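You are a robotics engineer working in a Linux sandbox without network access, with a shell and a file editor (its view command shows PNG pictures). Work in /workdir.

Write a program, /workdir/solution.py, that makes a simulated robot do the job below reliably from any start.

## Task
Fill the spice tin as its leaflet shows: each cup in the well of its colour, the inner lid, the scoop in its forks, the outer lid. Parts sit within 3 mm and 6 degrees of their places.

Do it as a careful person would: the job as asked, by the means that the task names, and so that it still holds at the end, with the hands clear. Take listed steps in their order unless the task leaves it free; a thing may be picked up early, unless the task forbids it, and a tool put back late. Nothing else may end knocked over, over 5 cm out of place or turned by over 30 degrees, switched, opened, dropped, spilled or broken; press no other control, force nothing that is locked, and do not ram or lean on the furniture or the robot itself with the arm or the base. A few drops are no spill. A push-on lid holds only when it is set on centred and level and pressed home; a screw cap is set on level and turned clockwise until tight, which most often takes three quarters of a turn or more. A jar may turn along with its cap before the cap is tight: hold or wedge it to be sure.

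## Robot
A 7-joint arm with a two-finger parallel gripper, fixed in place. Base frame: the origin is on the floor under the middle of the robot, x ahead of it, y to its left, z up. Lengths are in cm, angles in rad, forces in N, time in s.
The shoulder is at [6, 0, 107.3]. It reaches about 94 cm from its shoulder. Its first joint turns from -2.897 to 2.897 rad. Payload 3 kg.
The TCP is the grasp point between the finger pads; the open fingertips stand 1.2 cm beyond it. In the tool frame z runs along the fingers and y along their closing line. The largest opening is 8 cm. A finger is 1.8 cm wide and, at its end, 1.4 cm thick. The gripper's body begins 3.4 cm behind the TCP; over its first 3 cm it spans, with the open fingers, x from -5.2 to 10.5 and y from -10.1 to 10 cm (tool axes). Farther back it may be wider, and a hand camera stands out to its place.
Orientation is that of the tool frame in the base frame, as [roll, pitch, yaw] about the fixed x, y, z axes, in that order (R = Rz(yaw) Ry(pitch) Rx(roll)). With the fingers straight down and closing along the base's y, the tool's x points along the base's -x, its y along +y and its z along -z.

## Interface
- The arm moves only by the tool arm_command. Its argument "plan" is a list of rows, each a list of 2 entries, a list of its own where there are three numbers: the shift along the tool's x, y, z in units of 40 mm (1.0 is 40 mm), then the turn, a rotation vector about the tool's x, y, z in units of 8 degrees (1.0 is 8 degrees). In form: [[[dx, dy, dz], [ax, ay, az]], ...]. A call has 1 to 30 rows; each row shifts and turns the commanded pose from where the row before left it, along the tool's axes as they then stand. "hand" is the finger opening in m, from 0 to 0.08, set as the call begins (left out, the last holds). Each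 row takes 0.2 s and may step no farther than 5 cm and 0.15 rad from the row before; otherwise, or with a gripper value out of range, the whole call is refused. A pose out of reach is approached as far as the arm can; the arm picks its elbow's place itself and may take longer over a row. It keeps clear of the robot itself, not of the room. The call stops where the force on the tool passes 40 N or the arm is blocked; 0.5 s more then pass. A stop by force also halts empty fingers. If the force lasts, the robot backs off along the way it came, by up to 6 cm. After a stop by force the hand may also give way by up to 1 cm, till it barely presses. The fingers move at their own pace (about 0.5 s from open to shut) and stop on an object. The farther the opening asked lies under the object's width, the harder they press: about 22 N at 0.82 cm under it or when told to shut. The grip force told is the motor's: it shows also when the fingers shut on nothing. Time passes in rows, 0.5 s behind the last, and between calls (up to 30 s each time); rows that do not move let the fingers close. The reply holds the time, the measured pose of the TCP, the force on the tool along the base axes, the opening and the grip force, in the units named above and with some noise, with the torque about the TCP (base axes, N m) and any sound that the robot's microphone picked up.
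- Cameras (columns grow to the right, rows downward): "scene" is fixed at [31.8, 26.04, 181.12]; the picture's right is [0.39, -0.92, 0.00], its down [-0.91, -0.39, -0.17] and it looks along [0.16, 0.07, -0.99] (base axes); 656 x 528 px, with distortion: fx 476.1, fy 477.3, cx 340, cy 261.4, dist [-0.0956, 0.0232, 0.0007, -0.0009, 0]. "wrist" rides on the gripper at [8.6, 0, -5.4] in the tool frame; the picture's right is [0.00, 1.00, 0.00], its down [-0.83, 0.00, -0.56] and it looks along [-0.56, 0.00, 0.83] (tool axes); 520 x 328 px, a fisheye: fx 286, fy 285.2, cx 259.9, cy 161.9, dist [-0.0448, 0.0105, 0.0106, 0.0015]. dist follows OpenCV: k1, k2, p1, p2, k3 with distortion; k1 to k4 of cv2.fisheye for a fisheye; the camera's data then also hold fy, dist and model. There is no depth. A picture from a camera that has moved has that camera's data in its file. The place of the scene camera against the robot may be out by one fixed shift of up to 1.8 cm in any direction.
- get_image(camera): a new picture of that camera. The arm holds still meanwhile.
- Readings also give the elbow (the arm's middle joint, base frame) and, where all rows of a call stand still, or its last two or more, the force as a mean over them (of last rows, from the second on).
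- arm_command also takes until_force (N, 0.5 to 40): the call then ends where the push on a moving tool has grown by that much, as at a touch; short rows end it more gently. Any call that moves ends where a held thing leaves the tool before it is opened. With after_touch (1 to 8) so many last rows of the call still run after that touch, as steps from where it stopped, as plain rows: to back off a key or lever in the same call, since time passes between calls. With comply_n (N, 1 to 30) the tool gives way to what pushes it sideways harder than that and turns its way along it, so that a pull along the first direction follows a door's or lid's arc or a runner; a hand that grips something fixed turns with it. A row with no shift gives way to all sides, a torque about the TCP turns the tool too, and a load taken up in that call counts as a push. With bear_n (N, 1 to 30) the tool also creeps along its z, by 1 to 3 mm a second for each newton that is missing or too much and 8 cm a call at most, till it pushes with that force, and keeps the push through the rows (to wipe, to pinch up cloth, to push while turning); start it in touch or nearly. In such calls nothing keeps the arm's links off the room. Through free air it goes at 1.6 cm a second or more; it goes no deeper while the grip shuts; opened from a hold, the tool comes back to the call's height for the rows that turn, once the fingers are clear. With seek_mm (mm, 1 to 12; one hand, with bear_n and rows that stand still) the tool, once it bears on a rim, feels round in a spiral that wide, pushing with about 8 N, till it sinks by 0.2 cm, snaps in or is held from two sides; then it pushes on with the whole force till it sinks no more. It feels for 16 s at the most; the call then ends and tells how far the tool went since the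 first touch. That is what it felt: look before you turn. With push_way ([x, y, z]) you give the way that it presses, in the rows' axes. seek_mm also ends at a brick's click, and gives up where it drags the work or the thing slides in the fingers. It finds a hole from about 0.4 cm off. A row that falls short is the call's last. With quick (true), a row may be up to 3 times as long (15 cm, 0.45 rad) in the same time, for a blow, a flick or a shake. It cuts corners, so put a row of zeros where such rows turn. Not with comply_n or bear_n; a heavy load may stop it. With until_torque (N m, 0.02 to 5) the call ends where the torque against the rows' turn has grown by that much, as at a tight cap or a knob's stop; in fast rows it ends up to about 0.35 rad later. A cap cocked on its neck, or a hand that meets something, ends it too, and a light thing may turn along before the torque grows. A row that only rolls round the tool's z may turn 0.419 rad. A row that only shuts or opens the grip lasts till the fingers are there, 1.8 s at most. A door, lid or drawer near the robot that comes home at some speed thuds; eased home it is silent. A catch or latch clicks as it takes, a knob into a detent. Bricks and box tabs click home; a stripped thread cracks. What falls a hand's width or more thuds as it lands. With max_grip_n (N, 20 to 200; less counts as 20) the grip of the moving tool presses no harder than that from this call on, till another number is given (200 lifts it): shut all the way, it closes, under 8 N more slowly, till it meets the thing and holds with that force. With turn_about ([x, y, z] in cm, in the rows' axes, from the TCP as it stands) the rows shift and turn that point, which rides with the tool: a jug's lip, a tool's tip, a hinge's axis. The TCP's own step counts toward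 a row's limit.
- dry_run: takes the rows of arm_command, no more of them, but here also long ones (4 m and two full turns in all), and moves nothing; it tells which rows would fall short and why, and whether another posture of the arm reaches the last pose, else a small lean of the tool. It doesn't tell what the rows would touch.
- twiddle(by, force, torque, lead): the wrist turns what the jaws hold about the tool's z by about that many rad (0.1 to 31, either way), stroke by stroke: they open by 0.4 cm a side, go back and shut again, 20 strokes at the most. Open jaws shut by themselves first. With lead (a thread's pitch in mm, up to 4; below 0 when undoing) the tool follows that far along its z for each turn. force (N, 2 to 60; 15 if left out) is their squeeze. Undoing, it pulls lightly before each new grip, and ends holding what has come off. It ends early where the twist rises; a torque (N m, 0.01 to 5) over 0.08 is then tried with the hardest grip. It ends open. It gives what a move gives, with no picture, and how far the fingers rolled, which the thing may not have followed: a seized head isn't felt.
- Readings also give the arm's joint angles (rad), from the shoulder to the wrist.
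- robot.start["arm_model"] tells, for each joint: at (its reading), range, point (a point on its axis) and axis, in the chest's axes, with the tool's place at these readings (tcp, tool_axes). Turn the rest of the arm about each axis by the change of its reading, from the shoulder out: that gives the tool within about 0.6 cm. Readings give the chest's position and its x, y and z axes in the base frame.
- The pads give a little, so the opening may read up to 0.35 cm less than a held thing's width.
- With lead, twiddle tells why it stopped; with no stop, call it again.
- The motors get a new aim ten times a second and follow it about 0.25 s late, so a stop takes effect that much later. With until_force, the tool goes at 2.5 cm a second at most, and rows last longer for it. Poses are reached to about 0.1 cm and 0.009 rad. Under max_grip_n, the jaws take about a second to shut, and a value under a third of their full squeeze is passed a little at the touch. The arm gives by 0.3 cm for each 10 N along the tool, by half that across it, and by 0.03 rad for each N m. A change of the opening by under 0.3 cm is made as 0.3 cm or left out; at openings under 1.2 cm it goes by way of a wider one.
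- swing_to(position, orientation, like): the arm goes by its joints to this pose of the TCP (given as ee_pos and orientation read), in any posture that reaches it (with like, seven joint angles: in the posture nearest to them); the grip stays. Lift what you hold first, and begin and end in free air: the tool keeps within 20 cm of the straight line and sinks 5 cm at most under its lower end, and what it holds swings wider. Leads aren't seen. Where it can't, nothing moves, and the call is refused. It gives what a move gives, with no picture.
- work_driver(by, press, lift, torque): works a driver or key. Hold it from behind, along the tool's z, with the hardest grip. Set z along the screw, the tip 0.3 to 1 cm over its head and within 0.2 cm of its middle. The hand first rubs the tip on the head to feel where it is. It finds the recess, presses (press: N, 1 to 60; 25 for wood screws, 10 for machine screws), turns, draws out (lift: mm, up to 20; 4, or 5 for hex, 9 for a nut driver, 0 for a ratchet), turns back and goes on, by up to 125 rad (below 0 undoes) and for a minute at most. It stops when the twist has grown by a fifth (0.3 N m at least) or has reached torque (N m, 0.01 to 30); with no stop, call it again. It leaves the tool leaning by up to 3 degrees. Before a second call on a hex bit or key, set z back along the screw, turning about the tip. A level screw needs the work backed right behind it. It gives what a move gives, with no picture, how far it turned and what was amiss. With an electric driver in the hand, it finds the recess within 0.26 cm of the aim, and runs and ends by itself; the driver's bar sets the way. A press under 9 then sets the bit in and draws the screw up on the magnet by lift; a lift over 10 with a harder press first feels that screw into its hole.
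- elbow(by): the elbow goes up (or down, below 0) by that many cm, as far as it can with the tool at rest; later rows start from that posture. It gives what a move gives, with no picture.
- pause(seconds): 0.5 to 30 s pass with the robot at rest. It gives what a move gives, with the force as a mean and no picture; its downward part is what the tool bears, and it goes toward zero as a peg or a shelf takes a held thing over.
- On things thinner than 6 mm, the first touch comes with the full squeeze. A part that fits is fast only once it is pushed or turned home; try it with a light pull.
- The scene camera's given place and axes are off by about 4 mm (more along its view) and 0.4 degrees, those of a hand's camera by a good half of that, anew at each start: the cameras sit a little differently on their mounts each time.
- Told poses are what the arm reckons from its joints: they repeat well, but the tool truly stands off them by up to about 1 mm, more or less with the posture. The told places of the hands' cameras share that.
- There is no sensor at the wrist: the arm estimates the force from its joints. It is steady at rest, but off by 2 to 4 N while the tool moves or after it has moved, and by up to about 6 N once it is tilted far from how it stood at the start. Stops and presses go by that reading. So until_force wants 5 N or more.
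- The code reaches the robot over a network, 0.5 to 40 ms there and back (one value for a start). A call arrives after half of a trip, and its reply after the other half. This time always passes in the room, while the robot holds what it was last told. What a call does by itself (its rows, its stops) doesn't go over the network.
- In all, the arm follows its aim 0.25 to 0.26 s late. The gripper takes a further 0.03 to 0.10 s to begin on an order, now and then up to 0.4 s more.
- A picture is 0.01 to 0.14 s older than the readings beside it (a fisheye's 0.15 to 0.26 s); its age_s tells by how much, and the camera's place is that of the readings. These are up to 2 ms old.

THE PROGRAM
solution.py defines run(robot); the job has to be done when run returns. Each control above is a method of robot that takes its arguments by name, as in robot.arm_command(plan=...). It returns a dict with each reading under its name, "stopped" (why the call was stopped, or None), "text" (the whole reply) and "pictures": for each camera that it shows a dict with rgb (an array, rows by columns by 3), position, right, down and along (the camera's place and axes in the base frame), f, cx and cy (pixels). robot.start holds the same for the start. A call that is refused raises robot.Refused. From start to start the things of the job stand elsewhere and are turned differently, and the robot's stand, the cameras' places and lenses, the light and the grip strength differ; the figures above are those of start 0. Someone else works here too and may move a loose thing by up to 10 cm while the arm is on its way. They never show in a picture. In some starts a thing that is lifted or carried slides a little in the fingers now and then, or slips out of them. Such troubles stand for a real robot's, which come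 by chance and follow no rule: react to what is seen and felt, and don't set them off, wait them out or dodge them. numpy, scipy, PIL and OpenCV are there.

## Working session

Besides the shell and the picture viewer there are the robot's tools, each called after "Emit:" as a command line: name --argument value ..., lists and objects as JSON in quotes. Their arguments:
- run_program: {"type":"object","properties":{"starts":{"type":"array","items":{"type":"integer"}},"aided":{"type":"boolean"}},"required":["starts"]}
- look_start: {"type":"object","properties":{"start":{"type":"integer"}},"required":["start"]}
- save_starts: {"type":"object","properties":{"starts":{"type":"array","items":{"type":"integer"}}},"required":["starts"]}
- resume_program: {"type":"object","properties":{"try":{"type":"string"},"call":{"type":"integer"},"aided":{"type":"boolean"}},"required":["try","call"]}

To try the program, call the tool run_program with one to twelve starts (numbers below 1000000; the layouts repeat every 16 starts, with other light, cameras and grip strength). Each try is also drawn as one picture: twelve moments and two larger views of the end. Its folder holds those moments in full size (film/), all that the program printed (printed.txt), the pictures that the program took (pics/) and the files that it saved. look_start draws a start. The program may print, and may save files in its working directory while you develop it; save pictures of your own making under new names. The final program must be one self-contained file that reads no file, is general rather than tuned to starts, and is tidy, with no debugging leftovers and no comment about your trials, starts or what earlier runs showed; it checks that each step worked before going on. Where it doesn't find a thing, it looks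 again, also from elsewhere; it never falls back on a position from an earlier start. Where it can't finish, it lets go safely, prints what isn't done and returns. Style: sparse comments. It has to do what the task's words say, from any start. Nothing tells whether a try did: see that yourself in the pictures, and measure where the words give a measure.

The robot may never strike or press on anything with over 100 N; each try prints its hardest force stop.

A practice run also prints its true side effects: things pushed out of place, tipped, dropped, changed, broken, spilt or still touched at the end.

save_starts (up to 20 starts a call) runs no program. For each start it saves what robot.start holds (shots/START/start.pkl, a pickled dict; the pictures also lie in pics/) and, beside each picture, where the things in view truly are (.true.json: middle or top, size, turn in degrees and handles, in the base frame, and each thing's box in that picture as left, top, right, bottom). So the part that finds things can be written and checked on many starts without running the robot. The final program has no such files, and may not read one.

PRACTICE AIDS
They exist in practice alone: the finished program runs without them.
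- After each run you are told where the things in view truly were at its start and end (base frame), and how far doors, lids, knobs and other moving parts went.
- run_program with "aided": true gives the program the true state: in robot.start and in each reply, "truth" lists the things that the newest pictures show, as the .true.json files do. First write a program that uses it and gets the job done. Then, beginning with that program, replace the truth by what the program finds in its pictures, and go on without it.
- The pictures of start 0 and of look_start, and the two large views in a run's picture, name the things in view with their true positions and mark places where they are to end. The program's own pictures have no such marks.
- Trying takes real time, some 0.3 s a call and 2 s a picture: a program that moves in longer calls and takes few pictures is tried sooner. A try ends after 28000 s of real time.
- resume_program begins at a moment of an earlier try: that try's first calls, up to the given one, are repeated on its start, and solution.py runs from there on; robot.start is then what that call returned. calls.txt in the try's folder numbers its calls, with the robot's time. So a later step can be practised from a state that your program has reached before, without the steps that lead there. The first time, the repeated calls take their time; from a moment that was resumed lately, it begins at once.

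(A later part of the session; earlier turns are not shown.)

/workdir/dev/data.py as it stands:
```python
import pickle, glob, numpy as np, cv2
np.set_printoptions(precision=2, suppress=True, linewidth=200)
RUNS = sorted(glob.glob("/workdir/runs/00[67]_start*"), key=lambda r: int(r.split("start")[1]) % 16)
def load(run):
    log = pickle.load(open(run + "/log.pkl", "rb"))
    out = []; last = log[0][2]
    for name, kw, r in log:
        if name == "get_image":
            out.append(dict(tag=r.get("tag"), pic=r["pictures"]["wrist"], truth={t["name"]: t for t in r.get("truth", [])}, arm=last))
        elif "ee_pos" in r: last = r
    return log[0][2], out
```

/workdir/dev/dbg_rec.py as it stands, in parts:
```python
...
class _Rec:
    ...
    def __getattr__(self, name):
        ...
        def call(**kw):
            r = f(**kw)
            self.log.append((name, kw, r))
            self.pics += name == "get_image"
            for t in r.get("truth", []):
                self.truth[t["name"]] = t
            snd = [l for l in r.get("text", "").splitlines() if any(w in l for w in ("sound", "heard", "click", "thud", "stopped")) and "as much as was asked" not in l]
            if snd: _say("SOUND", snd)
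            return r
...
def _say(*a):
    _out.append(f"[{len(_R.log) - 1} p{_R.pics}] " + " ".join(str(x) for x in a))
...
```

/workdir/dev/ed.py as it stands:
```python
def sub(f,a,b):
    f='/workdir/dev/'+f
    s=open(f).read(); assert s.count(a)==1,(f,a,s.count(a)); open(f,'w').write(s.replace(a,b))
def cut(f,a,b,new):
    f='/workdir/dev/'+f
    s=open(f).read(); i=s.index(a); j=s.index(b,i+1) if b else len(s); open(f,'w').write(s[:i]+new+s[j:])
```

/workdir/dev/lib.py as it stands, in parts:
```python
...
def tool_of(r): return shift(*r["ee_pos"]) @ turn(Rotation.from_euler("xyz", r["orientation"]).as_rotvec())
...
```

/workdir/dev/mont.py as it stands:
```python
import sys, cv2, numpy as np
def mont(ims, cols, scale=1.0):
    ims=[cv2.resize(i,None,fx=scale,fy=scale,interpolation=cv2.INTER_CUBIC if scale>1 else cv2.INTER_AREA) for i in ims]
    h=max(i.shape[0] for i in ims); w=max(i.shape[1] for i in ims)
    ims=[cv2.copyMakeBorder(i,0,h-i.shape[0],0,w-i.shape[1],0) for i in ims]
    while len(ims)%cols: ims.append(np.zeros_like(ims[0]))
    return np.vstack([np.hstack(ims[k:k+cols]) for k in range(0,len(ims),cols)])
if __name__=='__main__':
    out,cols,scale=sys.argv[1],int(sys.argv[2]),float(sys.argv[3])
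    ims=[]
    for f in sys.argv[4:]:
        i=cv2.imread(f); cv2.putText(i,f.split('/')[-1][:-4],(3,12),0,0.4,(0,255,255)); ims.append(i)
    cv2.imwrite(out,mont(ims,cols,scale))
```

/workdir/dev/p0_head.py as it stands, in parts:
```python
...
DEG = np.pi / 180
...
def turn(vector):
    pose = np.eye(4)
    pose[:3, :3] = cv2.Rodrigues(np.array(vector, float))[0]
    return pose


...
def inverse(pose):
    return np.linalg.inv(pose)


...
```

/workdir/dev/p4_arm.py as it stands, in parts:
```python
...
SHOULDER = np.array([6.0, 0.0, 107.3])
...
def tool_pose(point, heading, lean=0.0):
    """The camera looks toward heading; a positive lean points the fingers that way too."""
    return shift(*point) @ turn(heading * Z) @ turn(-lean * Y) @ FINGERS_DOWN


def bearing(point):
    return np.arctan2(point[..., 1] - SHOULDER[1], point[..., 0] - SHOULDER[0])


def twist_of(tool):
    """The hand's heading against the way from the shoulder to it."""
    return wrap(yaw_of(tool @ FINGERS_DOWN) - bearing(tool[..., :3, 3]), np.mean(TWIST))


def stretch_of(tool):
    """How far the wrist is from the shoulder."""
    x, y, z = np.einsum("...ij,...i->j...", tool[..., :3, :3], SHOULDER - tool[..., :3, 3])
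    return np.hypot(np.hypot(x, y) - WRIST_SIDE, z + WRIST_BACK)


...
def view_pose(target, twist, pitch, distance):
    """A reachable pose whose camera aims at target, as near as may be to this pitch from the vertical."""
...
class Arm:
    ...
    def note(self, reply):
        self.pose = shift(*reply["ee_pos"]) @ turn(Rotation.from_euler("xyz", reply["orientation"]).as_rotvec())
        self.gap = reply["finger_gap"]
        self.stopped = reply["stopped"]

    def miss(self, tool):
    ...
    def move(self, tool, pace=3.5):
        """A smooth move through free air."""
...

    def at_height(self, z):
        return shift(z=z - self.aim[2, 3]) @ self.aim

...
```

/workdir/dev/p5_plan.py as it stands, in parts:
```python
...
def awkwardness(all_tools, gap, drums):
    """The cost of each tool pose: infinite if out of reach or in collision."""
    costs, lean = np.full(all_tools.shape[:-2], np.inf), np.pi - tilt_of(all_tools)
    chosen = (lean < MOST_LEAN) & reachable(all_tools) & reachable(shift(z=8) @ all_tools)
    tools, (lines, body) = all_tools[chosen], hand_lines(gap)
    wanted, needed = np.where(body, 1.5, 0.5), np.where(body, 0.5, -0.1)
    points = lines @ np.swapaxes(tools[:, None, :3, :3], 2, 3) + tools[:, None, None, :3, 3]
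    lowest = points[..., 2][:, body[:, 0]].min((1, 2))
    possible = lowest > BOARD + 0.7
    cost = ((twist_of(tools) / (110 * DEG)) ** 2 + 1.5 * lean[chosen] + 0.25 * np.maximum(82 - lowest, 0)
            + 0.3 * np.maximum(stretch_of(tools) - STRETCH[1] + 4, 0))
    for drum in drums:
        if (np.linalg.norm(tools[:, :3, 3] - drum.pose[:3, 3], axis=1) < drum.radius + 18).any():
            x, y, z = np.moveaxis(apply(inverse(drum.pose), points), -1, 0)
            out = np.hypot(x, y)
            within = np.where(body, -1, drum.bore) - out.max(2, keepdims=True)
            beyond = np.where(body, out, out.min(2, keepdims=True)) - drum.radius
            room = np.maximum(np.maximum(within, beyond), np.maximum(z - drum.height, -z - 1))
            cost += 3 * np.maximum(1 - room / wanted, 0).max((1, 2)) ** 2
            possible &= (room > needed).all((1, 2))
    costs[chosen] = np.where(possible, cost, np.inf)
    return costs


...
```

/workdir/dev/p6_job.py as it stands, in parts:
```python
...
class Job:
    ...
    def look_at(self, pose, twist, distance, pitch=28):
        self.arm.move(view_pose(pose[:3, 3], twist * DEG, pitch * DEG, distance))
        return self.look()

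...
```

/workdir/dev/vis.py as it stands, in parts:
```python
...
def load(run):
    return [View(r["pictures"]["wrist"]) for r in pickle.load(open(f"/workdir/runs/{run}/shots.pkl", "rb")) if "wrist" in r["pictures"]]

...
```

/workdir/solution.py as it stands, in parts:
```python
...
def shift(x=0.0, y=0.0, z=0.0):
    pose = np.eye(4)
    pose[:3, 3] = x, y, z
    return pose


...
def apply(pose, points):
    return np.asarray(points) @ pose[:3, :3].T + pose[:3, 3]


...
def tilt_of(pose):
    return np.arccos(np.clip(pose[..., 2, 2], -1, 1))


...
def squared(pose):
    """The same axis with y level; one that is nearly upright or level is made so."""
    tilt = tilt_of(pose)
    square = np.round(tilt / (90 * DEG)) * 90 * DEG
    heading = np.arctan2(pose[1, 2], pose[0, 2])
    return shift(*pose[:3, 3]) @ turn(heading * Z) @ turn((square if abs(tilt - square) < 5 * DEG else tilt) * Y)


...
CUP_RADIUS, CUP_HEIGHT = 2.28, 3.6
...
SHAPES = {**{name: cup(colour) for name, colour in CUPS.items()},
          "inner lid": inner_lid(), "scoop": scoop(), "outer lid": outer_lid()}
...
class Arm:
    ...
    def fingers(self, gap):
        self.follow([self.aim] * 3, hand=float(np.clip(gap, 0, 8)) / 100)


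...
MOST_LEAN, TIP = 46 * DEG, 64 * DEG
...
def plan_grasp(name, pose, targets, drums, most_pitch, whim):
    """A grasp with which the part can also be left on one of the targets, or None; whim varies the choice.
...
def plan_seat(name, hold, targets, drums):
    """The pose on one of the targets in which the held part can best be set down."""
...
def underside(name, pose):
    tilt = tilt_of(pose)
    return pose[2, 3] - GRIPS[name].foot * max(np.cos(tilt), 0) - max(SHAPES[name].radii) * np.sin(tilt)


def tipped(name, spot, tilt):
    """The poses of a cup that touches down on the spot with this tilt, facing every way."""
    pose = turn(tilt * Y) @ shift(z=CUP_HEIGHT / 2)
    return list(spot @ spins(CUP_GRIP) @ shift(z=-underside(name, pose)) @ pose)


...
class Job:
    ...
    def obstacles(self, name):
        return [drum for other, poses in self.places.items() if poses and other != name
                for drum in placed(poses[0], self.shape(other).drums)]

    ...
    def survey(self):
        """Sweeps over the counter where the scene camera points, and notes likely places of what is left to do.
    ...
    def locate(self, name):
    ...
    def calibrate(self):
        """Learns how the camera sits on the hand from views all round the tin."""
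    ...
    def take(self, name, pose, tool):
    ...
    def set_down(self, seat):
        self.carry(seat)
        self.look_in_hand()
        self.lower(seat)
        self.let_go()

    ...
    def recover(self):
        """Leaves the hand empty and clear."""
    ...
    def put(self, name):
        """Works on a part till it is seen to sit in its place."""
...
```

```bash
cd /workdir/dev && cat > topple.py <<'E'


def _work(self):
    self.arm.fingers(8)
    self.survey()
    self.calibrate()
    for name, times in [("turmeric cup", 1), ("chilli cup", 2), ("salt cup", 1), ("mustard seed cup", 2), ("cardamom cup", 1), ("cumin cup", 1)]:
        try:
            for k in range(times):
                pose = squared(self.locate(name)); tilt = tilt_of(pose); drums = self.obstacles(name)
                here = shift(*apply(pose, -CUP_HEIGHT / 2 * Z)[:2], underside(name, pose))
                targets = tipped(name, here, tilt + TIP)
                grasp = plan_grasp(name, pose, targets, drums, 180, 0)
                if grasp is None: break
                self.take(name, *grasp)
                self.set_down(plan_seat(name, self.load.hold, targets, drums))
        except Trouble as e:
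            _say("toppling failed", e); self.recover()
        self.places[name] = [shift(*self.places[name][0][:2, 3], SHAPES[name].level)]
        self.flat_spots = self.flat_spots[:-1] if False else self.flat_spots
        _say("======== toppled", name)
        self.put(name)
Job.work = _work
E
cat > build.sh <<'E'
#!/bin/bash
cd /workdir/dev
if [ "$1" = final ]; then cat p[0-9]_*.py > ../solution.py; else cat p[0-9]_*.py dbg_rec.py $1 > ../solution.py; fi
python -m py_compile ../solution.py && wc -l ../solution.py
E
./build.sh topple.py
```

```text
1203 ../solution.py
```

Emit:
run_program --starts '[0,5]' --aided true

```text
start 0: the program ran to its end; ended at 705 s after 379 calls; force stops 0; side effects: none; picture: runs/019_start0/film.png
truly, at the start (base frame, cm): round spice tin middle [53.0, 28.9, 76.4], turned 51.0 degrees; turmeric cup middle [55.9, 7.4, 76.6], turned 87.0 degrees; chilli cup middle [43.2, 41.5, 76.6], turned -26.0 degrees; cardamom cup middle [71.1, -7.4, 76.6], turned -116.0 degrees; salt cup middle [24.8, 52.4, 76.6], turned -107.0 degrees; cumin cup middle [59.6, 0.2, 76.3], turned 156.0 degrees; mustard seed cup middle [27.9, 42.5, 76.6], turned -57.0 degrees; rose petal cup middle [70.9, 7.3, 76.6], turned -45.0 degrees; inner lid middle [42.9, 67.6, 75.9], turned 25.0 degrees; wooden spice scoop middle [34.3, 49.5, 75.9], turned -44.0 degrees; outer lid middle [79.8, 16.2, 77.7], turned -45.0 degrees; tiffin lid middle [16.4, 58.5, 75.4], turned 135.0 degrees; red tiffin tin middle [5.4, 62.3, 76.3], turned -45.0 degrees
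truly, at the end (base frame, cm): round spice tin middle [53.0, 28.9, 76.4], turned 51.0 degrees; turmeric cup middle [53.0, 28.9, 76.2], turned 121.0 degrees; chilli cup middle [41.5, 41.3, 77.1], turned -88.0 degrees; cardamom cup middle [71.1, -7.4, 76.6], turned -116.0 degrees; salt cup middle [24.8, 52.4, 76.6], turned -107.0 degrees; cumin cup middle [59.6, 0.2, 76.3], turned 156.0 degrees; mustard seed cup middle [27.9, 42.5, 76.6], turned -57.0 degrees; rose petal cup middle [70.9, 7.3, 76.6], turned -45.0 degrees; inner lid middle [42.9, 67.6, 75.9], turned 25.0 degrees; wooden spice scoop middle [34.3, 49.5, 75.9], turned -44.0 degrees; outer lid middle [79.8, 16.2, 77.7], turned -45.0 degrees; spice board middle [36.9, 52.6, 74.7], turned -44.0 degrees; tiffin lid middle [16.4, 58.5, 75.4], turned 135.0 degrees; blue napkin middle [25.7, 74.4, 76.6], its own corners [[24.4, 75.5, 74.0], [33.2, 79.3, 74.5], [24.9, 81.5, 74.1], [17.8, 73.8, 74.7]], 14% lying open; red tiffin tin middle [5.4, 62.3, 76.3], turned -45.0 degrees
Another try at the turmeric cup: the way down to the tin was cut short.
Another try at the chilli cup: a move fell short.
Another try at the chilli cup: a move fell short.
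Another try at the chilli cup: a move fell short.
Another try at the chilli cup: a move fell short.
Another try at the chilli cup: a move fell short.
Another try at the chilli cup: a move fell short.
Another try at the chilli cup: a move fell short.
Another try at the chilli cup: a move fell short.
Another try at the chilli cup: a move fell short.
Another try at the chilli cup: a move fell short.
Stopped: the chilli cup could not be put in its place. Not done: chilli cup, cardamom cup, salt cup, cumin cup, mustard seed cup, rose petal cup, inner lid, scoop, outer lid.
cpu 73.4 pics 141 calls 380

start 5: the program ran to its end; ended at 904 s after 429 calls; force stops 0; side effects: none; picture: runs/019_start5/film.png
truly, at the start (base frame, cm): round spice tin middle [52.4, 43.7, 76.4], turned 37.0 degrees; turmeric cup middle [57.0, 19.8, 76.6], turned -45.0 degrees; chilli cup middle [11.8, 52.4, 76.6], turned 97.0 degrees; cardamom cup middle [72.4, 8.2, 76.6], turned -138.0 degrees; salt cup middle [34.0, 47.4, 76.6], turned 176.0 degrees; cumin cup middle [57.6, 10.7, 76.6], turned 93.0 degrees; mustard seed cup middle [18.8, 43.1, 76.6], turned 51.0 degrees; rose petal cup middle [47.9, 14.3, 76.3], turned 4.0 degrees; inner lid middle [32.4, 70.4, 76.0], turned -137.0 degrees; wooden spice scoop middle [25.3, 54.6, 75.9], turned -45.0 degrees; outer lid middle [73.5, 25.4, 77.7], turned -45.0 degrees; spice board middle [68.3, 20.2, 74.4], turned -45.0 degrees
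truly, at the end (base frame, cm): round spice tin middle [52.4, 43.7, 76.4], turned 37.0 degrees; turmeric cup middle [56.1, 18.9, 77.1], turned -102.0 degrees; chilli cup middle [11.8, 52.4, 76.6], turned 97.0 degrees; cardamom cup middle [72.4, 8.2, 76.6], turned -138.0 degrees; salt cup middle [34.0, 47.4, 76.6], turned 176.0 degrees; cumin cup middle [57.6, 10.7, 76.6], turned 93.0 degrees; mustard seed cup middle [18.8, 43.1, 76.6], turned 51.0 degrees; rose petal cup middle [47.9, 14.3, 76.3], turned 4.0 degrees; inner lid middle [32.4, 70.4, 76.0], turned -137.0 degrees; wooden spice scoop middle [25.3, 54.6, 75.9], turned -45.0 degrees; outer lid middle [73.5, 25.4, 77.7], turned -45.0 degrees; spice board middle [68.3, 20.2, 74.4], turned -45.0 degrees
Another try at the turmeric cup: there is no room to set the turmeric cup down.
Another try at the turmeric cup: there is no room to set the turmeric cup down.
Another try at the turmeric cup: there is no room to set the turmeric cup down.
Another try at the turmeric cup: there is no room to set the turmeric cup down.
Another try at the turmeric cup: there is no room to set the turmeric cup down.
Another try at the turmeric cup: there is no room to set the turmeric cup down.
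Another try at the turmeric cup: there is no room to set the turmeric cup down.
Another try at the turmeric cup: there is no room to set the turmeric cup down.
Another try at the turmeric cup: there is no room to set the turmeric cup down.
Another try at the turmeric cup: there is no room to set the turmeric cup down.
Stopped: the turmeric cup could not be put in its place. Not done: turmeric cup, chilli cup, cardamom cup, salt cup, cumin cup, mustard seed cup, rose petal cup, inner lid, scoop, outer lid.
cpu 144.3 pics 135 calls 430
```

```bash
cd /workdir && head -56 runs/019_start0/debug.txt | cut -c1-200; echo; head -32 runs/019_start5/debug.txt | cut -c1-200
```

```text
[15 p7] survey {'tin': 1, 'turm': 1, 'chil': 1, 'card': 2, 'salt': 2, 'cumi': 2, 'must': 3, 'rose': 1, 'inne': 1, 'scoo': 3, 'oute': 1} best in tin: [] wrong: []
[21 p10] mount [ 0.05 -0.33  0.06] [-0.23  0.15 -0.16] true [53.0, 28.9, 76.4] err [0.07 0.05 0.01] tilt 0.1/0 dyaw 0.3 score 0.73
[26 p12] inspect turmeric cup true [55.9, 7.4, 76.6] err [-0.   -0.05 -0.05] tilt 0.5/0 score 0.73/0.65
[26 p12]   grasp turmeric cup [ 0.42  0.   -0.97] lean 44 twist 12 stretch 59.2
[35 p14]   hand tool in part [ 0.41  0.02 -0.92] rot [ 0.01 47.3   0.  ] score 0.66 gap 4.55 true [55.9, 7.3, 76.6] err [ 0.04  0.04 -0.14] tilt 3.3/0
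[38 p15]   hand tool in part [ 0.46  0.05 -1.03] rot [-0.02 45.41 -0.01] score 0.83 gap 4.55 true [55.6, 7.3, 83.0] err [ 0.15 -0.01  0.02] tilt 62.1/61
[40 p15]   lower height 0.08 twist 7 stretch 37.1 off [-0.05 -0.03] F [1.5, 1.5, 1.8]
[44 p15] ======== toppled turmeric cup
[50 p18] inspect turmeric cup NONE score 0.66/0.83
[63 p24] fallen turmeric cup true [55.0, 7.2, 77.1] err [ 0.01  0.06 -0.04] tilt 91.0/91 score 0.53/0.38
[63 p24]   no grasp
[63 p24]   grasp turmeric cup [ 0.54  0.   -1.14] lean 26 twist 7 stretch 35.3
[72 p26]   hand tool in part [ 0.48  0.05 -1.14] rot [-0.02 64.   -0.01] score 0.83 gap 4.55 true [55.0, 7.1, 77.1] err [ 0.09  0.05 -0.07] tilt 90.8/91
[75 p27]   hand tool in part [ 0.41  0.04 -1.14] rot [-0.03 67.58 -0.02] score 0.77 gap 4.55 true [55.0, 7.3, 82.9] err [ 0.05  0.01 -0.  ] tilt 29.5/26
[77 p27]   lower height -0.29 twist 7 stretch 57.2 off [ 0.   -0.08] F [-1.3, -0.8, 0.3]
[85 p29] inspect turmeric cup true [55.1, 7.2, 76.6] err [-0.01  0.   -0.11] tilt 0.5/0 score 0.67/0.57
[85 p29]   grasp turmeric cup [ 0.   0.  -0.8] lean 0 twist -19 stretch 41.8
[94 p31]   hand tool in part [ 0.    0.06 -0.78] rot [-0.11 -0.13 -0.  ] score 0.72 gap 4.58 true [55.1, 7.2, 76.6] err [-0.01 -0.02 -0.07] tilt 0.3/0
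[97 p32]   hand tool in part [ 0.02  0.03 -0.74] rot [-0.1  -0.22 -0.  ] score 0.72 gap 4.58 true [53.0, 28.9, 82.1] err [ 0.03  0.01 -0.05] tilt 0.1/0
[97 p32]   tin true [53.0, 28.9, 76.4] err [ 0.07  0.03 -0.02] tilt 0.2/0 dyaw 0.2 score 0.69
[98 p32] SOUND ['stopped in row 9: the held thing left the tool; the commanded pose is now the measured one']
[105 p34] inspect turmeric cup true [53.0, 28.9, 76.2] err [ 0.02  0.06 -0.04] tilt 2.6/0 score 0.55/0.54
[105 p34]   tin true [53.0, 28.9, 76.4] err [0.04 0.03 0.01] tilt 0.2/0 dyaw 0.3 score 0.66
[105 p34]   in place True [-0.08  0.05 -0.04] [  0.86  -2.6  -51.27]
[109 p36] inspect chilli cup true [43.2, 41.5, 76.6] err [-0.06 -0.02  0.03] tilt 0.6/0 score 0.64/0.52
[109 p36]   grasp chilli cup [ 0.42  0.   -0.97] lean 44 twist 7 stretch 64.6
[118 p38]   hand tool in part [ 0.4   0.04 -0.9 ] rot [-0.02 44.4  -0.01] score 0.88 gap 4.51 true [43.2, 41.4, 76.6] err [ 0.03  0.01 -0.03] tilt 0.3/0
[121 p39]   hand tool in part [ 0.42  0.03 -0.98] rot [ 0.   43.88  0.  ] score 0.79 gap 4.51 true [43.1, 41.4, 83.1] err [-0.    0.02 -0.06] tilt 63.4/64
[123 p39]   lower height -0.06 twist -49 stretch 43.7 off [-0.    0.01] F [0.9, 0.5, 3.1]
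[145 p48] inspect chilli cup NONE score 0.37/0.39
[153 p51] TROUBLE in inspect_fallen a move fell short
[153 p51] toppling failed a move fell short
[156 p51] ======== toppled chilli cup
[174 p60] inspect chilli cup NONE score 0.38/0.40
[175 p60] TROUBLE in inspect_fallen a move fell short
[196 p69] inspect chilli cup NONE score 0.39/0.42
[197 p69] TROUBLE in inspect_fallen a move fell short
[218 p78] inspect chilli cup NONE score 0.34/0.42
[219 p78] TROUBLE in inspect_fallen a move fell short
[240 p87] inspect chilli cup NONE score 0.36/0.38
[241 p87] TROUBLE in inspect_fallen a move fell short
[262 p96] inspect chilli cup NONE score 0.37/0.41
[263 p96] TROUBLE in inspect_fallen a move fell short
[284 p105] inspect chilli cup NONE score 0.36/0.40
[285 p105] TROUBLE in inspect_fallen a move fell short
[306 p114] inspect chilli cup NONE score 0.36/0.40
[307 p114] TROUBLE in inspect_fallen a move fell short
[328 p123] inspect chilli cup NONE score 0.38/0.39
[329 p123] TROUBLE in inspect_fallen a move fell short
[350 p132] inspect chilli cup NONE score 0.35/0.40
[351 p132] TROUBLE in inspect_fallen a move fell short
[372 p141] inspect chilli cup NONE score 0.35/0.39
[373 p141] TROUBLE in inspect_fallen a move fell short

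[15 p7] survey {'tin': 1, 'turm': 2, 'chil': 1, 'card': 2, 'salt': 1, 'cumi': 2, 'must': 3, 'rose': 1, 'inne': 2, 'scoo': 3, 'oute': 1} best in tin: [] wrong: []
[21 p10] mount [-0.01 -0.34  0.13] [-0.19  0.07  0.14] true [52.4, 43.7, 76.4] err [0.02 0.08 0.01] tilt 0.1/0 dyaw -0.2 score 0.71
[26 p12] inspect turmeric cup true [57.0, 19.8, 76.6] err [ 0.03  0.04 -0.01] tilt 1.0/0 score 0.63/0.58
[26 p12]   grasp turmeric cup [ 0.42  0.   -0.57] lean 44 twist -3 stretch 63.7
[35 p14]   hand tool in part [ 0.47 -0.01 -0.59] rot [ 0.03 43.7   0.01] score 0.61 gap 4.52 true [57.0, 19.8, 76.6] err [-0.02 -0.03  0.04] tilt 0.2/0
[38 p15]   hand tool in part [ 0.59  0.01 -0.53] rot [ 0.03 42.71  0.01] score 0.81 gap 4.52 true [57.1, 19.8, 82.9] err [-0.05  0.01 -0.06] tilt 63.1/64
[40 p15]   lower height -0.02 twist -37 stretch 41.4 off [-0.02  0.04] F [-0.9, 0.2, 0.7]
[44 p15] ======== toppled turmeric cup
[50 p18] inspect turmeric cup NONE score 0.61/0.81
[63 p24] fallen turmeric cup true [55.8, 20.1, 77.1] err [-0.01  0.01 -0.05] tilt 90.6/91 score 0.56/0.43
[63 p24]   no grasp
[63 p24]   grasp turmeric cup [ 0.9   0.   -1.21] lean 18 twist -33 stretch 41.2
[72 p26]   hand tool in part [ 0.86  0.   -1.23] rot [ 0.01 72.98  0.01] score 0.78 gap 4.49 true [55.8, 20.1, 77.1] err [-0.    0.   -0.04] tilt 91.4/91
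[76 p27]   hand tool in part [ 0.88  0.   -1.27] rot [ 0.04 72.77  0.03] score 0.82 gap 4.49 true [55.8, 20.1, 82.4] err [ 0.02  0.01 -0.01] tilt 90.2/90
[78 p27]   lower height 0.03 twist -33 stretch 41.4 off [ 0.09 -0.05] F [-0.9, 0.0, 0.8]
[88 p30] inspect turmeric cup NONE score 0.78/0.82
[101 p36] fallen turmeric cup true [56.0, 20.1, 77.1] err [-0.02  0.05  0.02] tilt 90.1/90 score 0.59/0.43
[101 p36]   no grasp
[101 p36]   grasp turmeric cup [ 0.9   0.   -1.21] lean 18 twist -33 stretch 41.3
[111 p38]   hand tool in part [ 0.92  0.   -1.21] rot [-0.01 72.25 -0.01] score 0.79 gap 4.49 true [56.0, 20.1, 77.1] err [-0.01  0.02 -0.04] tilt 90.5/90
[115 p39]   hand tool in part [ 0.94 -0.01 -1.21] rot [-0.01 72.26 -0.01] score 0.84 gap 4.49 true [56.0, 20.1, 82.4] err [ 0.04  0.01 -0.04] tilt 90.1/90
[117 p39]   lower height -0.01 twist -33 stretch 41.4 off [ 0.03 -0.  ] F [-1.7, 0.2, -0.2]
[127 p42] inspect turmeric cup NONE score 0.79/0.84
[140 p48] fallen turmeric cup true [56.0, 20.1, 77.1] err [0.01 0.   0.02] tilt 90.1/90 score 0.60/0.43
[140 p48]   no grasp
[140 p48]   grasp turmeric cup [ 0.9   0.   -1.21] lean 18 twist -33 stretch 41.3
[149 p50]   hand tool in part [ 0.91 -0.02 -1.23] rot [-0.01 72.09 -0.01] score 0.78 gap 4.49 true [56.0, 20.1, 77.1] err [ 0.04 -0.03 -0.05] tilt 90.2/90
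[153 p51]   hand tool in part [ 0.87 -0.02 -1.21] rot [-0.02 72.   -0.02] score 0.82 gap 4.49 true [56.0, 20.1, 82.4] err [0.07 0.02 0.04] tilt 89.5/89
[155 p51]   lower height 0.03 twist -33 stretch 41.4 off [ 0.07 -0.05] F [-0.9, -0.6, 1.0]
[165 p54] inspect turmeric cup NONE score 0.78/0.82
[178 p60] fallen turmeric cup true [56.1, 20.0, 77.1] err [-0.03  0.05  0.03] tilt 90.1/90 score 0.59/0.43
[178 p60]   no grasp
```

```bash
cd /workdir/dev && python - <<'E'
from lib import *
log=pickle.load(open('/workdir/runs/019_start0/lite.pkl','rb'))
for i in list(range(146,157))+[174,175,176]:
    n,kw,r=log[i]
    if 'ee_pos' in r:
        T=tool_of(r); print(i,len(kw['plan']),T[:3,3],f"lean {180-tilt_of(T)/DEG:.0f} tw {twist_of(T)/DEG:.0f} st {stretch_of(T):.1f}",r.get('joint angles') or [k for k in r], [l for l in r['text'].splitlines() if 'short' in l or 'reach' in l or 'asked' in l])
    else: print(i,n)
for tw in (-75,0,75):
    T=view_pose(np.array([41.5,41.3,77.1]),tw*DEG,42*DEG,32); print(T[:3,3],f"lean {180-tilt_of(T)/DEG:.0f} tw {twist_of(T)/DEG:.0f} st {stretch_of(T):.1f}")
print([ (j['range']) for j in log[0][2]['arm_model']['joints']] if 'joints' in log[0][2]['arm_model'] else log[0][2]['arm_model'])
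E
```

```text
146 16 [30.59 46.72 96.69] lean 8 tw -88 st 45.1 [2.33, 0.23, -1.225, 2.262, 0.103, 0.805, 1.489] []
147 get_image
148 18 [33.62 32.25 96.74] lean 8 tw 0 st 32.1 [1.998, -0.625, -1.19, 2.641, -0.853, 0.801, 0.604] []
149 get_image
150 18 [48.34 31.46 96.67] lean 8 tw 88 st 45.0 [2.327, -0.953, -1.571, 2.196, -0.932, 1.143, -0.925] []
151 get_image
152 30 [36.34 42.6  88.17] lean 8 tw -74 st 42.8 [2.855, -0.761, -1.843, 2.251, -1.134, 0.99, 2.073] ['out of reach, approached as far as the arm can: row 26 (row 26: joint 1, 7 at its end (1 is at the shoulder); short by 0.4 cm and 0.035 rad)']
153 1 [36.34 42.6  88.17] lean 8 tw -74 st 42.8 [2.855, -0.761, -1.843, 2.251, -1.134, 0.99, 2.073] []
154 7 [36.33 42.6  90.62] lean 8 tw -74 st 42.9 [2.806, -0.733, -1.773, 2.253, -1.08, 1.019, 2.042] []
155 4 [36.32 42.62 90.6 ] lean 8 tw -74 st 42.9 [2.808, -0.733, -1.773, 2.253, -1.08, 1.019, 2.042] []
156 3 [36.33 42.62 90.61] lean 8 tw -74 st 43.0 [2.808, -0.733, -1.773, 2.253, -1.08, 1.019, 2.042] []
174 get_image
175 16 [31.29 46.37 96.84] lean 7 tw -85 st 45.1 [2.862, -0.552, -1.677, 2.21, -0.808, 1.045, 2.073] ['out of reach, approached as far as the arm can: row 12 (row 12: joint 1, 7 at its end (1 is at the shoulder); short by 0.4 cm and 0.017 rad)']
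176 7 [31.27 46.32 99.34] lean 7 tw -85 st 45.6 [2.81, -0.389, -1.642, 2.21, -0.623, 1.005, 1.948] []
[30.56 46.56 96.73] lean 8 tw -88 st 44.9
[33.58 32.09 96.73] lean 8 tw 0 st 31.9
[48.35 31.27 96.73] lean 8 tw 88 st 44.9
{'at': [1.31127, -0.57142, 0.15795, 2.61433, 0.09564, 1.0931, 1.4008], 'range': [[-2.86234, 2.86234], [-1.72788, 1.72788], [-2.86234, 2.86234], [0.10472, 3.03687], [-2.86234, 2.86234], [-0.57596, 3.12414], [-3.64774, 2.07694]], 'point': [[6.0, 0.0, 0.0], [6.0, 0.0, 0.0], [1.61, -16.52, 26.58], [2.12, -9.56, 30.99], [7.77, 27.92, 20.69], [7.77, 27.92, 20.69], [9.26, 36.61, 10.01]], 'axis': [[0.0, 0.0, 1.0], [-0.9665, 0.2566, 0.0], [-0.1388, -0.5227, 0.8411], [-0.9884, 0.1256, -0.0851], [0.1507, 0.876, -0.4581], [-0.9855, 0.1694, -0.0002], [0.0005, 0.0018, -1.0]], 'slides': [False, False, False, False, False, False, False], 'tcp': [9.27, 36.63, 0.01], 'tool_axes': [[-1.0, 0.0003, -0.0005], [0.0003, 1.0, 0.0018], [0.0005, 0.0018, -1.0]]}
```

```bash
cd /workdir/dev && python - <<'E'
from lib import *
for run in ['019_start0','019_start5']:
    log=pickle.load(open(f'/workdir/runs/{run}/lite.pkl','rb'))
    print(run)
    for i in range(1,155 if run[-1]=='0' else 60):
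        n,kw,r=log[i]
        if 'ee_pos' in r and len(kw['plan'])>9 and 'until_force' not in kw:
            T=tool_of(r); print(i,f"b {bearing(T[:3,3]):.2f} z {T[2,3]:.0f} lean {180-tilt_of(T)/DEG:.0f} tw {twist_of(T)/DEG:.0f} st {stretch_of(T):.0f}",np.array(r['joint angles']),f"el {r['elbow'][2]:.0f}")
E
```

```text
019_start0
2 b 1.36 z 104 lean 22 tw -0 st 46 [ 1.43 -0.11 -0.07  2.24 -0.01  1.4   0.01] el 140
4 b 0.89 z 104 lean 22 tw 0 st 46 [ 1.16 -0.12 -0.27  2.24 -0.03  1.4   0.02] el 140
6 b 0.43 z 104 lean 22 tw 0 st 46 [ 1.01 -0.13 -0.56  2.24 -0.06  1.4   0.06] el 140
8 b -0.04 z 104 lean 22 tw 0 st 46 [ 0.8  -0.17 -0.81  2.24 -0.1   1.4   0.09] el 139
10 b 0.14 z 103 lean 9 tw 0 st 57 [ 0.76  0.34 -0.69  1.78  0.21  1.27 -0.14] el 135
12 b 0.66 z 103 lean 9 tw 0 st 57 [ 1.11  0.3  -0.5   1.78  0.14  1.26 -0.1 ] el 135
14 b 1.18 z 103 lean 9 tw -0 st 57 [ 1.42  0.28 -0.26  1.77  0.07  1.26 -0.04] el 135
16 b 0.58 z 89 lean 6 tw -82 st 47 [ 1.17  0.36 -0.61  2.18  0.47  0.73  1.07] el 134
18 b 0.55 z 93 lean 20 tw 10 st 55 [ 0.96  0.42 -0.43  1.88  0.12  1.22 -0.25] el 133
20 b 0.52 z 89 lean 6 tw 102 st 47 [ 0.79  0.31 -0.25  2.21 -0.05  0.62 -1.71] el 135
22 b 0.15 z 88 lean 6 tw -35 st 43 [ 0.86  0.31 -0.71  2.31  0.4   0.72  0.31] el 136
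25 b 0.14 z 87 lean 6 tw 35 st 44 [ 0.71  0.27 -0.55  2.32  0.13  0.69 -0.69] el 136
27 b 0.15 z 84 lean 44 tw 12 st 59 [ 0.67  0.75 -0.55  1.71  0.18  1.54 -0.35] el 126
37 b 0.15 z 84 lean 17 tw 6 st 36 [ 0.51  0.3  -0.24  2.51  0.83  0.07 -0.78] el 135
45 b 0.15 z 88 lean 6 tw -35 st 42 [ 0.87  0.25 -0.72  2.38  0.36  0.69  0.33] el 136
47 b 0.14 z 88 lean 6 tw 35 st 42 [ 0.77  0.22 -0.61  2.39  0.11  0.66 -0.67] el 137
49 b 0.14 z 101 lean 14 tw 0 st 44 [ 0.8  -0.11 -0.65  2.29 -0.07  1.18  0.05] el 139
51 b 0.39 z 97 lean 8 tw -89 st 39 [ 0.76 -0.08 -0.33  2.45 -0.24  0.78  1.76] el 139
53 b 0.14 z 97 lean 8 tw 0 st 26 [ 0.76 -0.57 -0.71  2.85 -0.59  0.68  0.41] el 137
55 b -0.11 z 97 lean 8 tw 89 st 40 [ 1.32 -0.6  -1.45  2.42 -0.6   0.9  -1.15] el 134
57 b 0.23 z 88 lean 8 tw -80 st 38 [ 1.51  0.34 -1.19  2.51  0.35  0.52  1.2 ] el 136
60 b 0.14 z 88 lean 8 tw 0 st 32 [ 1.22  0.04 -1.06  2.71  0.09  0.27 -0.07] el 139
62 b 0.06 z 88 lean 8 tw 80 st 38 [ 0.86  0.17 -0.8   2.5   0.51  0.55 -1.81] el 138
64 b 0.15 z 85 lean 26 tw 7 st 33 [ 0.85  0.34 -0.53  2.42  1.82  0.12 -1.68] el 135
74 b 0.15 z 84 lean 38 tw 6 st 55 [ 0.89  0.78 -0.81  1.84  0.41  1.44 -0.41] el 126
82 b 0.15 z 88 lean 6 tw -36 st 42 [ 1.24  0.39 -1.09  2.35  0.59  0.79  0.18] el 135
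84 b 0.14 z 88 lean 6 tw 35 st 42 [ 1.12  0.3  -0.94  2.38  0.29  0.69 -0.8 ] el 136
86 b 0.15 z 84 lean 0 tw -19 st 41 [ 1.14  0.47 -0.94  2.37  0.7   0.61 -0.15] el 133
96 b 0.55 z 83 lean 0 tw 5 st 47 [ 1.23  0.52 -0.66  2.18  0.57  0.6  -0.47] el 131
102 b 0.56 z 88 lean 6 tw -35 st 48 [ 1.36  0.49 -0.83  2.13  0.57  0.85  0.21] el 133
104 b 0.55 z 88 lean 6 tw 35 st 48 [ 1.24  0.43 -0.68  2.15  0.3   0.77 -0.8 ] el 133
106 b 0.84 z 88 lean 6 tw -35 st 49 [ 1.56  0.47 -0.75  2.11  0.52  0.84  0.24] el 133
108 b 0.84 z 87 lean 6 tw 35 st 49 [ 1.41  0.41 -0.57  2.13  0.24  0.76 -0.76] el 133
110 b 0.84 z 84 lean 44 tw 7 st 64 [ 1.28  0.92 -0.56  1.41  0.28  1.7  -0.3 ] el 121
120 b 0.85 z 84 lean 19 tw -48 st 43 [ 1.9   0.66 -0.9   2.31  0.7   0.3   0.48] el 129
130 b 0.86 z 88 lean 6 tw 35 st 47 [ 1.58  0.42 -0.71  2.17  0.31  0.76 -0.81] el 134
132 b 0.86 z 101 lean 14 tw 0 st 50 [ 1.8   0.14 -0.96  2.09  0.11  1.21 -0.09] el 138
134 b 0.61 z 87 lean 6 tw -35 st 52 [ 1.42  0.64 -0.89  1.97  0.69  0.95  0.15] el 129
136 b 0.60 z 87 lean 6 tw 35 st 52 [ 1.31  0.57 -0.74  1.99  0.42  0.85 -0.87] el 131
138 b 0.60 z 101 lean 14 tw 0 st 54 [ 1.49  0.36 -0.98  1.91  0.28  1.29 -0.21] el 135
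140 b 0.59 z 87 lean 6 tw -35 st 53 [ 1.38  0.67 -0.88  1.93  0.7   0.97  0.15] el 129
142 b 0.58 z 87 lean 6 tw 35 st 53 [ 1.28  0.59 -0.73  1.96  0.43  0.86 -0.87] el 130
144 b 0.59 z 101 lean 14 tw 0 st 55 [ 1.46  0.39 -0.97  1.88  0.3   1.3  -0.23] el 135
146 b 1.09 z 97 lean 8 tw -88 st 45 [ 2.33  0.23 -1.23  2.26  0.1   0.81  1.49] el 137
148 b 0.86 z 97 lean 8 tw 0 st 32 [ 2.   -0.62 -1.19  2.64 -0.85  0.8   0.6 ] el 135
150 b 0.64 z 97 lean 8 tw 88 st 45 [ 2.33 -0.95 -1.57  2.2  -0.93  1.14 -0.93] el 126
152 b 0.95 z 88 lean 8 tw -74 st 43 [ 2.85 -0.76 -1.84  2.25 -1.13  0.99  2.07] el 129
019_start5
2 b 1.62 z 104 lean 22 tw -0 st 46 [ 1.15 -0.13  0.45  2.24  0.05  1.4  -0.04] el 140
4 b 1.15 z 104 lean 22 tw 0 st 46 [ 0.9  -0.12  0.24  2.24  0.02  1.4  -0.02] el 140
6 b 0.69 z 104 lean 22 tw -0 st 46 [ 0.66 -0.11  0.03  2.24  0.01  1.4  -0.  ] el 140
8 b 0.22 z 104 lean 22 tw 0 st 46 [ 0.41 -0.12 -0.19  2.25 -0.02  1.4   0.02] el 140
10 b 0.40 z 103 lean 9 tw -0 st 57 [ 0.56  0.27 -0.18  1.78  0.05  1.25 -0.03] el 135
12 b 0.92 z 103 lean 9 tw -0 st 57 [ 0.84  0.27  0.09  1.78 -0.03  1.25  0.02] el 136
14 b 1.45 z 103 lean 9 tw 0 st 57 [ 1.16  0.28  0.31  1.78 -0.09  1.25  0.06] el 136
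16 b 0.78 z 89 lean 6 tw -81 st 55 [ 0.89  0.51 -0.14  1.85  0.24  0.82  1.24] el 131
18 b 0.76 z 93 lean 20 tw 10 st 63 [ 0.71  0.65  0.07  1.46 -0.1   1.38 -0.11] el 128
20 b 0.73 z 89 lean 6 tw 102 st 55 [ 0.49  0.53  0.28  1.85 -0.34  0.78 -1.53] el 131
22 b 0.37 z 88 lean 6 tw -35 st 48 [ 0.49  0.33 -0.13  2.16  0.15  0.75  0.49] el 135
25 b 0.37 z 88 lean 6 tw 35 st 48 [ 0.42  0.32 -0.04  2.16 -0.07  0.75 -0.55] el 135
27 b 0.37 z 85 lean 44 tw -4 st 63 [ 0.43  0.79 -0.1   1.47  0.09  1.66 -0.  ] el 124
37 b 0.38 z 84 lean 20 tw -37 st 40 [ 1.02  0.41 -0.59  2.43 -0.12  0.1   0.87] el 134
47 b 0.39 z 88 lean 6 tw 35 st 46 [ 0.66  0.3  -0.26  2.22  0.03  0.71 -0.61] el 135
49 b 0.39 z 101 lean 14 tw -0 st 49 [ 0.7   0.05 -0.31  2.14  0.02  1.2  -0.02] el 139
51 b 0.62 z 97 lean 8 tw -88 st 44 [ 0.81  0.05 -0.16  2.31 -0.18  0.79  1.7 ] el 138
53 b 0.39 z 97 lean 8 tw -0 st 31 [ 0.84 -0.33 -0.48  2.73 -0.28  0.58  0.2 ] el 140
55 b 0.16 z 97 lean 8 tw 88 st 44 [ 1.1   0.09 -0.98  2.3   0.29  0.82 -1.77] el 138
57 b 0.48 z 88 lean 8 tw -79 st 42 [ 1.74  0.59 -1.18  2.33  0.68  0.67  0.96] el 132
```

```bash
cd /workdir/dev && python - <<'E'
from ed import *
sub('p4_arm.py','''        self.stopped = reply["stopped"]
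''','''        self.joints = reply["joint angles"]
        self.stopped = reply["stopped"]
''')
sub('p4_arm.py','''    def at_height(self, z):''','''    def unwind(self):
        """The elbow creeps round from move to move; this brings it back before a joint reaches its end."""
        if abs(self.joints[2]) < 1.0:
            return
        way = bearing(self.pose[:3, 3])
        tool = tool_pose(SHOULDER + apply(turn(way * Z), [40, 0, -3]), way)
        with suppress(Trouble):
            self.move(tool)
        with suppress(self.robot.Refused):
            angles = Rotation.from_matrix(tool[:3, :3]).as_euler("xyz")
            self.note(self.robot.swing_to(position=tool[:3, 3].tolist(), orientation=angles.tolist(),
                                          like=[float(way), 0, 0, 2.2, 0, 0.9, 0]))
            self.aim = self.pose

    def at_height(self, z):''')
sub('p6_job.py','''        self.arm.move(view_pose(''','''        self.arm.unwind()
        self.arm.move(view_pose(''')
sub('p5_plan.py','1.5 * lean[chosen] + 0.25','lean[chosen] * (1 + lean[chosen]) + 0.25')
sub('p6_job.py','''                self.take(name, *grasp)
                return self.set_down(plan_seat(name, self.load.hold, targets, drums))
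''','''                part, tool = grasp
                seat = plan_seat(name, inverse(tool) @ part, targets, drums)
                self.take(name, part, tool)
                return self.set_down(seat)
''')
sub('topple.py','''                self.take(name, *grasp)
                self.set_down(plan_seat(name, self.load.hold, targets, drums))
''','''                seat = plan_seat(name, inverse(grasp[1]) @ grasp[0], targets, drums)
                self.take(name, *grasp)
                self.set_down(seat)
''')
sub('dbg_rec.py','''            self.pics += name''','''            if name == "swing_to": _say("swing", np.array(self.log[-2][2].get("joint angles", 0)), np.array(r["joint angles"]), r["stopped"], np.array(r["ee_pos"]) - kw["position"])
            self.pics += name''')
E
./build.sh topple.py
```

```text
1223 ../solution.py
```

Emit:
run_program --starts '[0,5]' --aided true

```text
start 0: the program ran to its end; ended at 759 s after 321 calls; force stops 0; side effects: dabba turmeric on the floor; picture: runs/020_start0/film.png
truly, at the start (base frame, cm): round spice tin middle [53.0, 28.9, 76.4], turned 51.0 degrees; turmeric cup middle [55.9, 7.4, 76.6], turned 87.0 degrees; chilli cup middle [43.2, 41.5, 76.6], turned -26.0 degrees; cardamom cup middle [71.1, -7.4, 76.6], turned -116.0 degrees; salt cup middle [24.8, 52.4, 76.6], turned -107.0 degrees; cumin cup middle [59.6, 0.2, 76.3], turned 156.0 degrees; mustard seed cup middle [27.9, 42.5, 76.6], turned -57.0 degrees; rose petal cup middle [70.9, 7.3, 76.6], turned -45.0 degrees; inner lid middle [42.9, 67.6, 75.9], turned 25.0 degrees; wooden spice scoop middle [34.3, 49.5, 75.9], turned -44.0 degrees; outer lid middle [79.8, 16.2, 77.7], turned -45.0 degrees; tiffin lid middle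 [16.4, 58.5, 75.4], turned 135.0 degrees; red tiffin tin middle [5.4, 62.3, 76.3], turned -45.0 degrees
truly, at the end (base frame, cm): round spice tin middle [53.0, 28.9, 76.4], turned 51.0 degrees; chilli cup middle [43.2, 41.5, 76.6], turned -26.0 degrees; cardamom cup middle [71.1, -7.4, 76.6], turned -116.0 degrees; salt cup middle [24.8, 52.4, 76.6], turned -107.0 degrees; cumin cup middle [59.6, 0.2, 76.3], turned 156.0 degrees; mustard seed cup middle [27.9, 42.5, 76.6], turned -57.0 degrees; rose petal cup middle [70.9, 7.3, 76.6], turned -45.0 degrees; inner lid middle [42.9, 67.6, 75.9], turned 25.0 degrees; wooden spice scoop middle [34.3, 49.5, 75.9], turned -44.0 degrees; outer lid middle [79.8, 16.2, 77.7], turned -45.0 degrees; spice board middle [36.9, 52.6, 74.7], turned -44.0 degrees; tiffin lid middle [16.4, 58.5, 75.4], turned 135.0 degrees; red tiffin tin middle [5.4, 62.3, 76.3], turned -45.0 degrees; blue napkin middle [25.7, 74.4, 76.6], its own corners [[24.4, 75.5, 74.0], [33.2, 79.3, 74.5], [24.9, 81.5, 74.1], [17.8, 73.8, 74.7]], 14% lying open
Another try at the turmeric cup: a move was stopped (stopped in row 7: the held thing left the tool; the commanded pose is now the measured one).
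Another try at the turmeric cup: a place is out of sight.
Another try at the turmeric cup: a place is out of sight.
Another try at the turmeric cup: a place is out of sight.
Stopped: the turmeric cup was not found. Not done: turmeric cup, chilli cup, cardamom cup, salt cup, cumin cup, mustard seed cup, rose petal cup, inner lid, scoop, outer lid.
cpu 158.9 pics 138 calls 322

start 5: the program ran to its end; ended at 781 s after 343 calls; force stops 0; side effects: none; picture: runs/020_start5/film.png
truly, at the start (base frame, cm): round spice tin middle [52.4, 43.7, 76.4], turned 37.0 degrees; turmeric cup middle [57.0, 19.8, 76.6], turned -45.0 degrees; chilli cup middle [11.8, 52.4, 76.6], turned 97.0 degrees; cardamom cup middle [72.4, 8.2, 76.6], turned -138.0 degrees; salt cup middle [34.0, 47.4, 76.6], turned 176.0 degrees; cumin cup middle [57.6, 10.7, 76.6], turned 93.0 degrees; mustard seed cup middle [18.8, 43.1, 76.6], turned 51.0 degrees; rose petal cup middle [47.9, 14.3, 76.3], turned 4.0 degrees; inner lid middle [32.4, 70.4, 76.0], turned -137.0 degrees; wooden spice scoop middle [25.3, 54.6, 75.9], turned -45.0 degrees; outer lid middle [73.5, 25.4, 77.7], turned -45.0 degrees; spice board middle [68.3, 20.2, 74.4], turned -45.0 degrees
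truly, at the end (base frame, cm): round spice tin middle [52.5, 43.8, 76.4], turned 37.0 degrees; turmeric cup middle [52.5, 43.8, 76.2], turned -40.0 degrees; chilli cup middle [8.6, 49.5, 76.3], turned 149.0 degrees; cardamom cup middle [72.4, 8.2, 76.6], turned -138.0 degrees; salt cup middle [34.0, 47.4, 76.6], turned 176.0 degrees; cumin cup middle [57.6, 10.7, 76.6], turned 93.0 degrees; mustard seed cup middle [18.8, 43.1, 76.6], turned 51.0 degrees; rose petal cup middle [47.9, 14.3, 76.3], turned 4.0 degrees; inner lid middle [32.4, 70.4, 76.0], turned -137.0 degrees; wooden spice scoop middle [25.3, 54.6, 75.9], turned -45.0 degrees; outer lid middle [73.5, 25.4, 77.7], turned -45.0 degrees; spice board middle [27.9, 57.6, 74.7], turned -45.0 degrees; spice tin leaflet middle [69.6, 65.6, 87.3], turned -48.0 degrees; spice board middle [68.3, 20.2, 74.4], turned -45.0 degrees; tiffin lid middle [9.3, 65.6, 75.4], turned 135.0 degrees
Another try at the chilli cup: a move was stopped (stopped in row 5: the held thing left the tool; the commanded pose is now the measured one).
Stopped: the chilli cup was not found. Not done: chilli cup, cardamom cup, salt cup, cumin cup, mustard seed cup, rose petal cup, inner lid, scoop, outer lid.
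cpu 140.8 pics 119 calls 344
```

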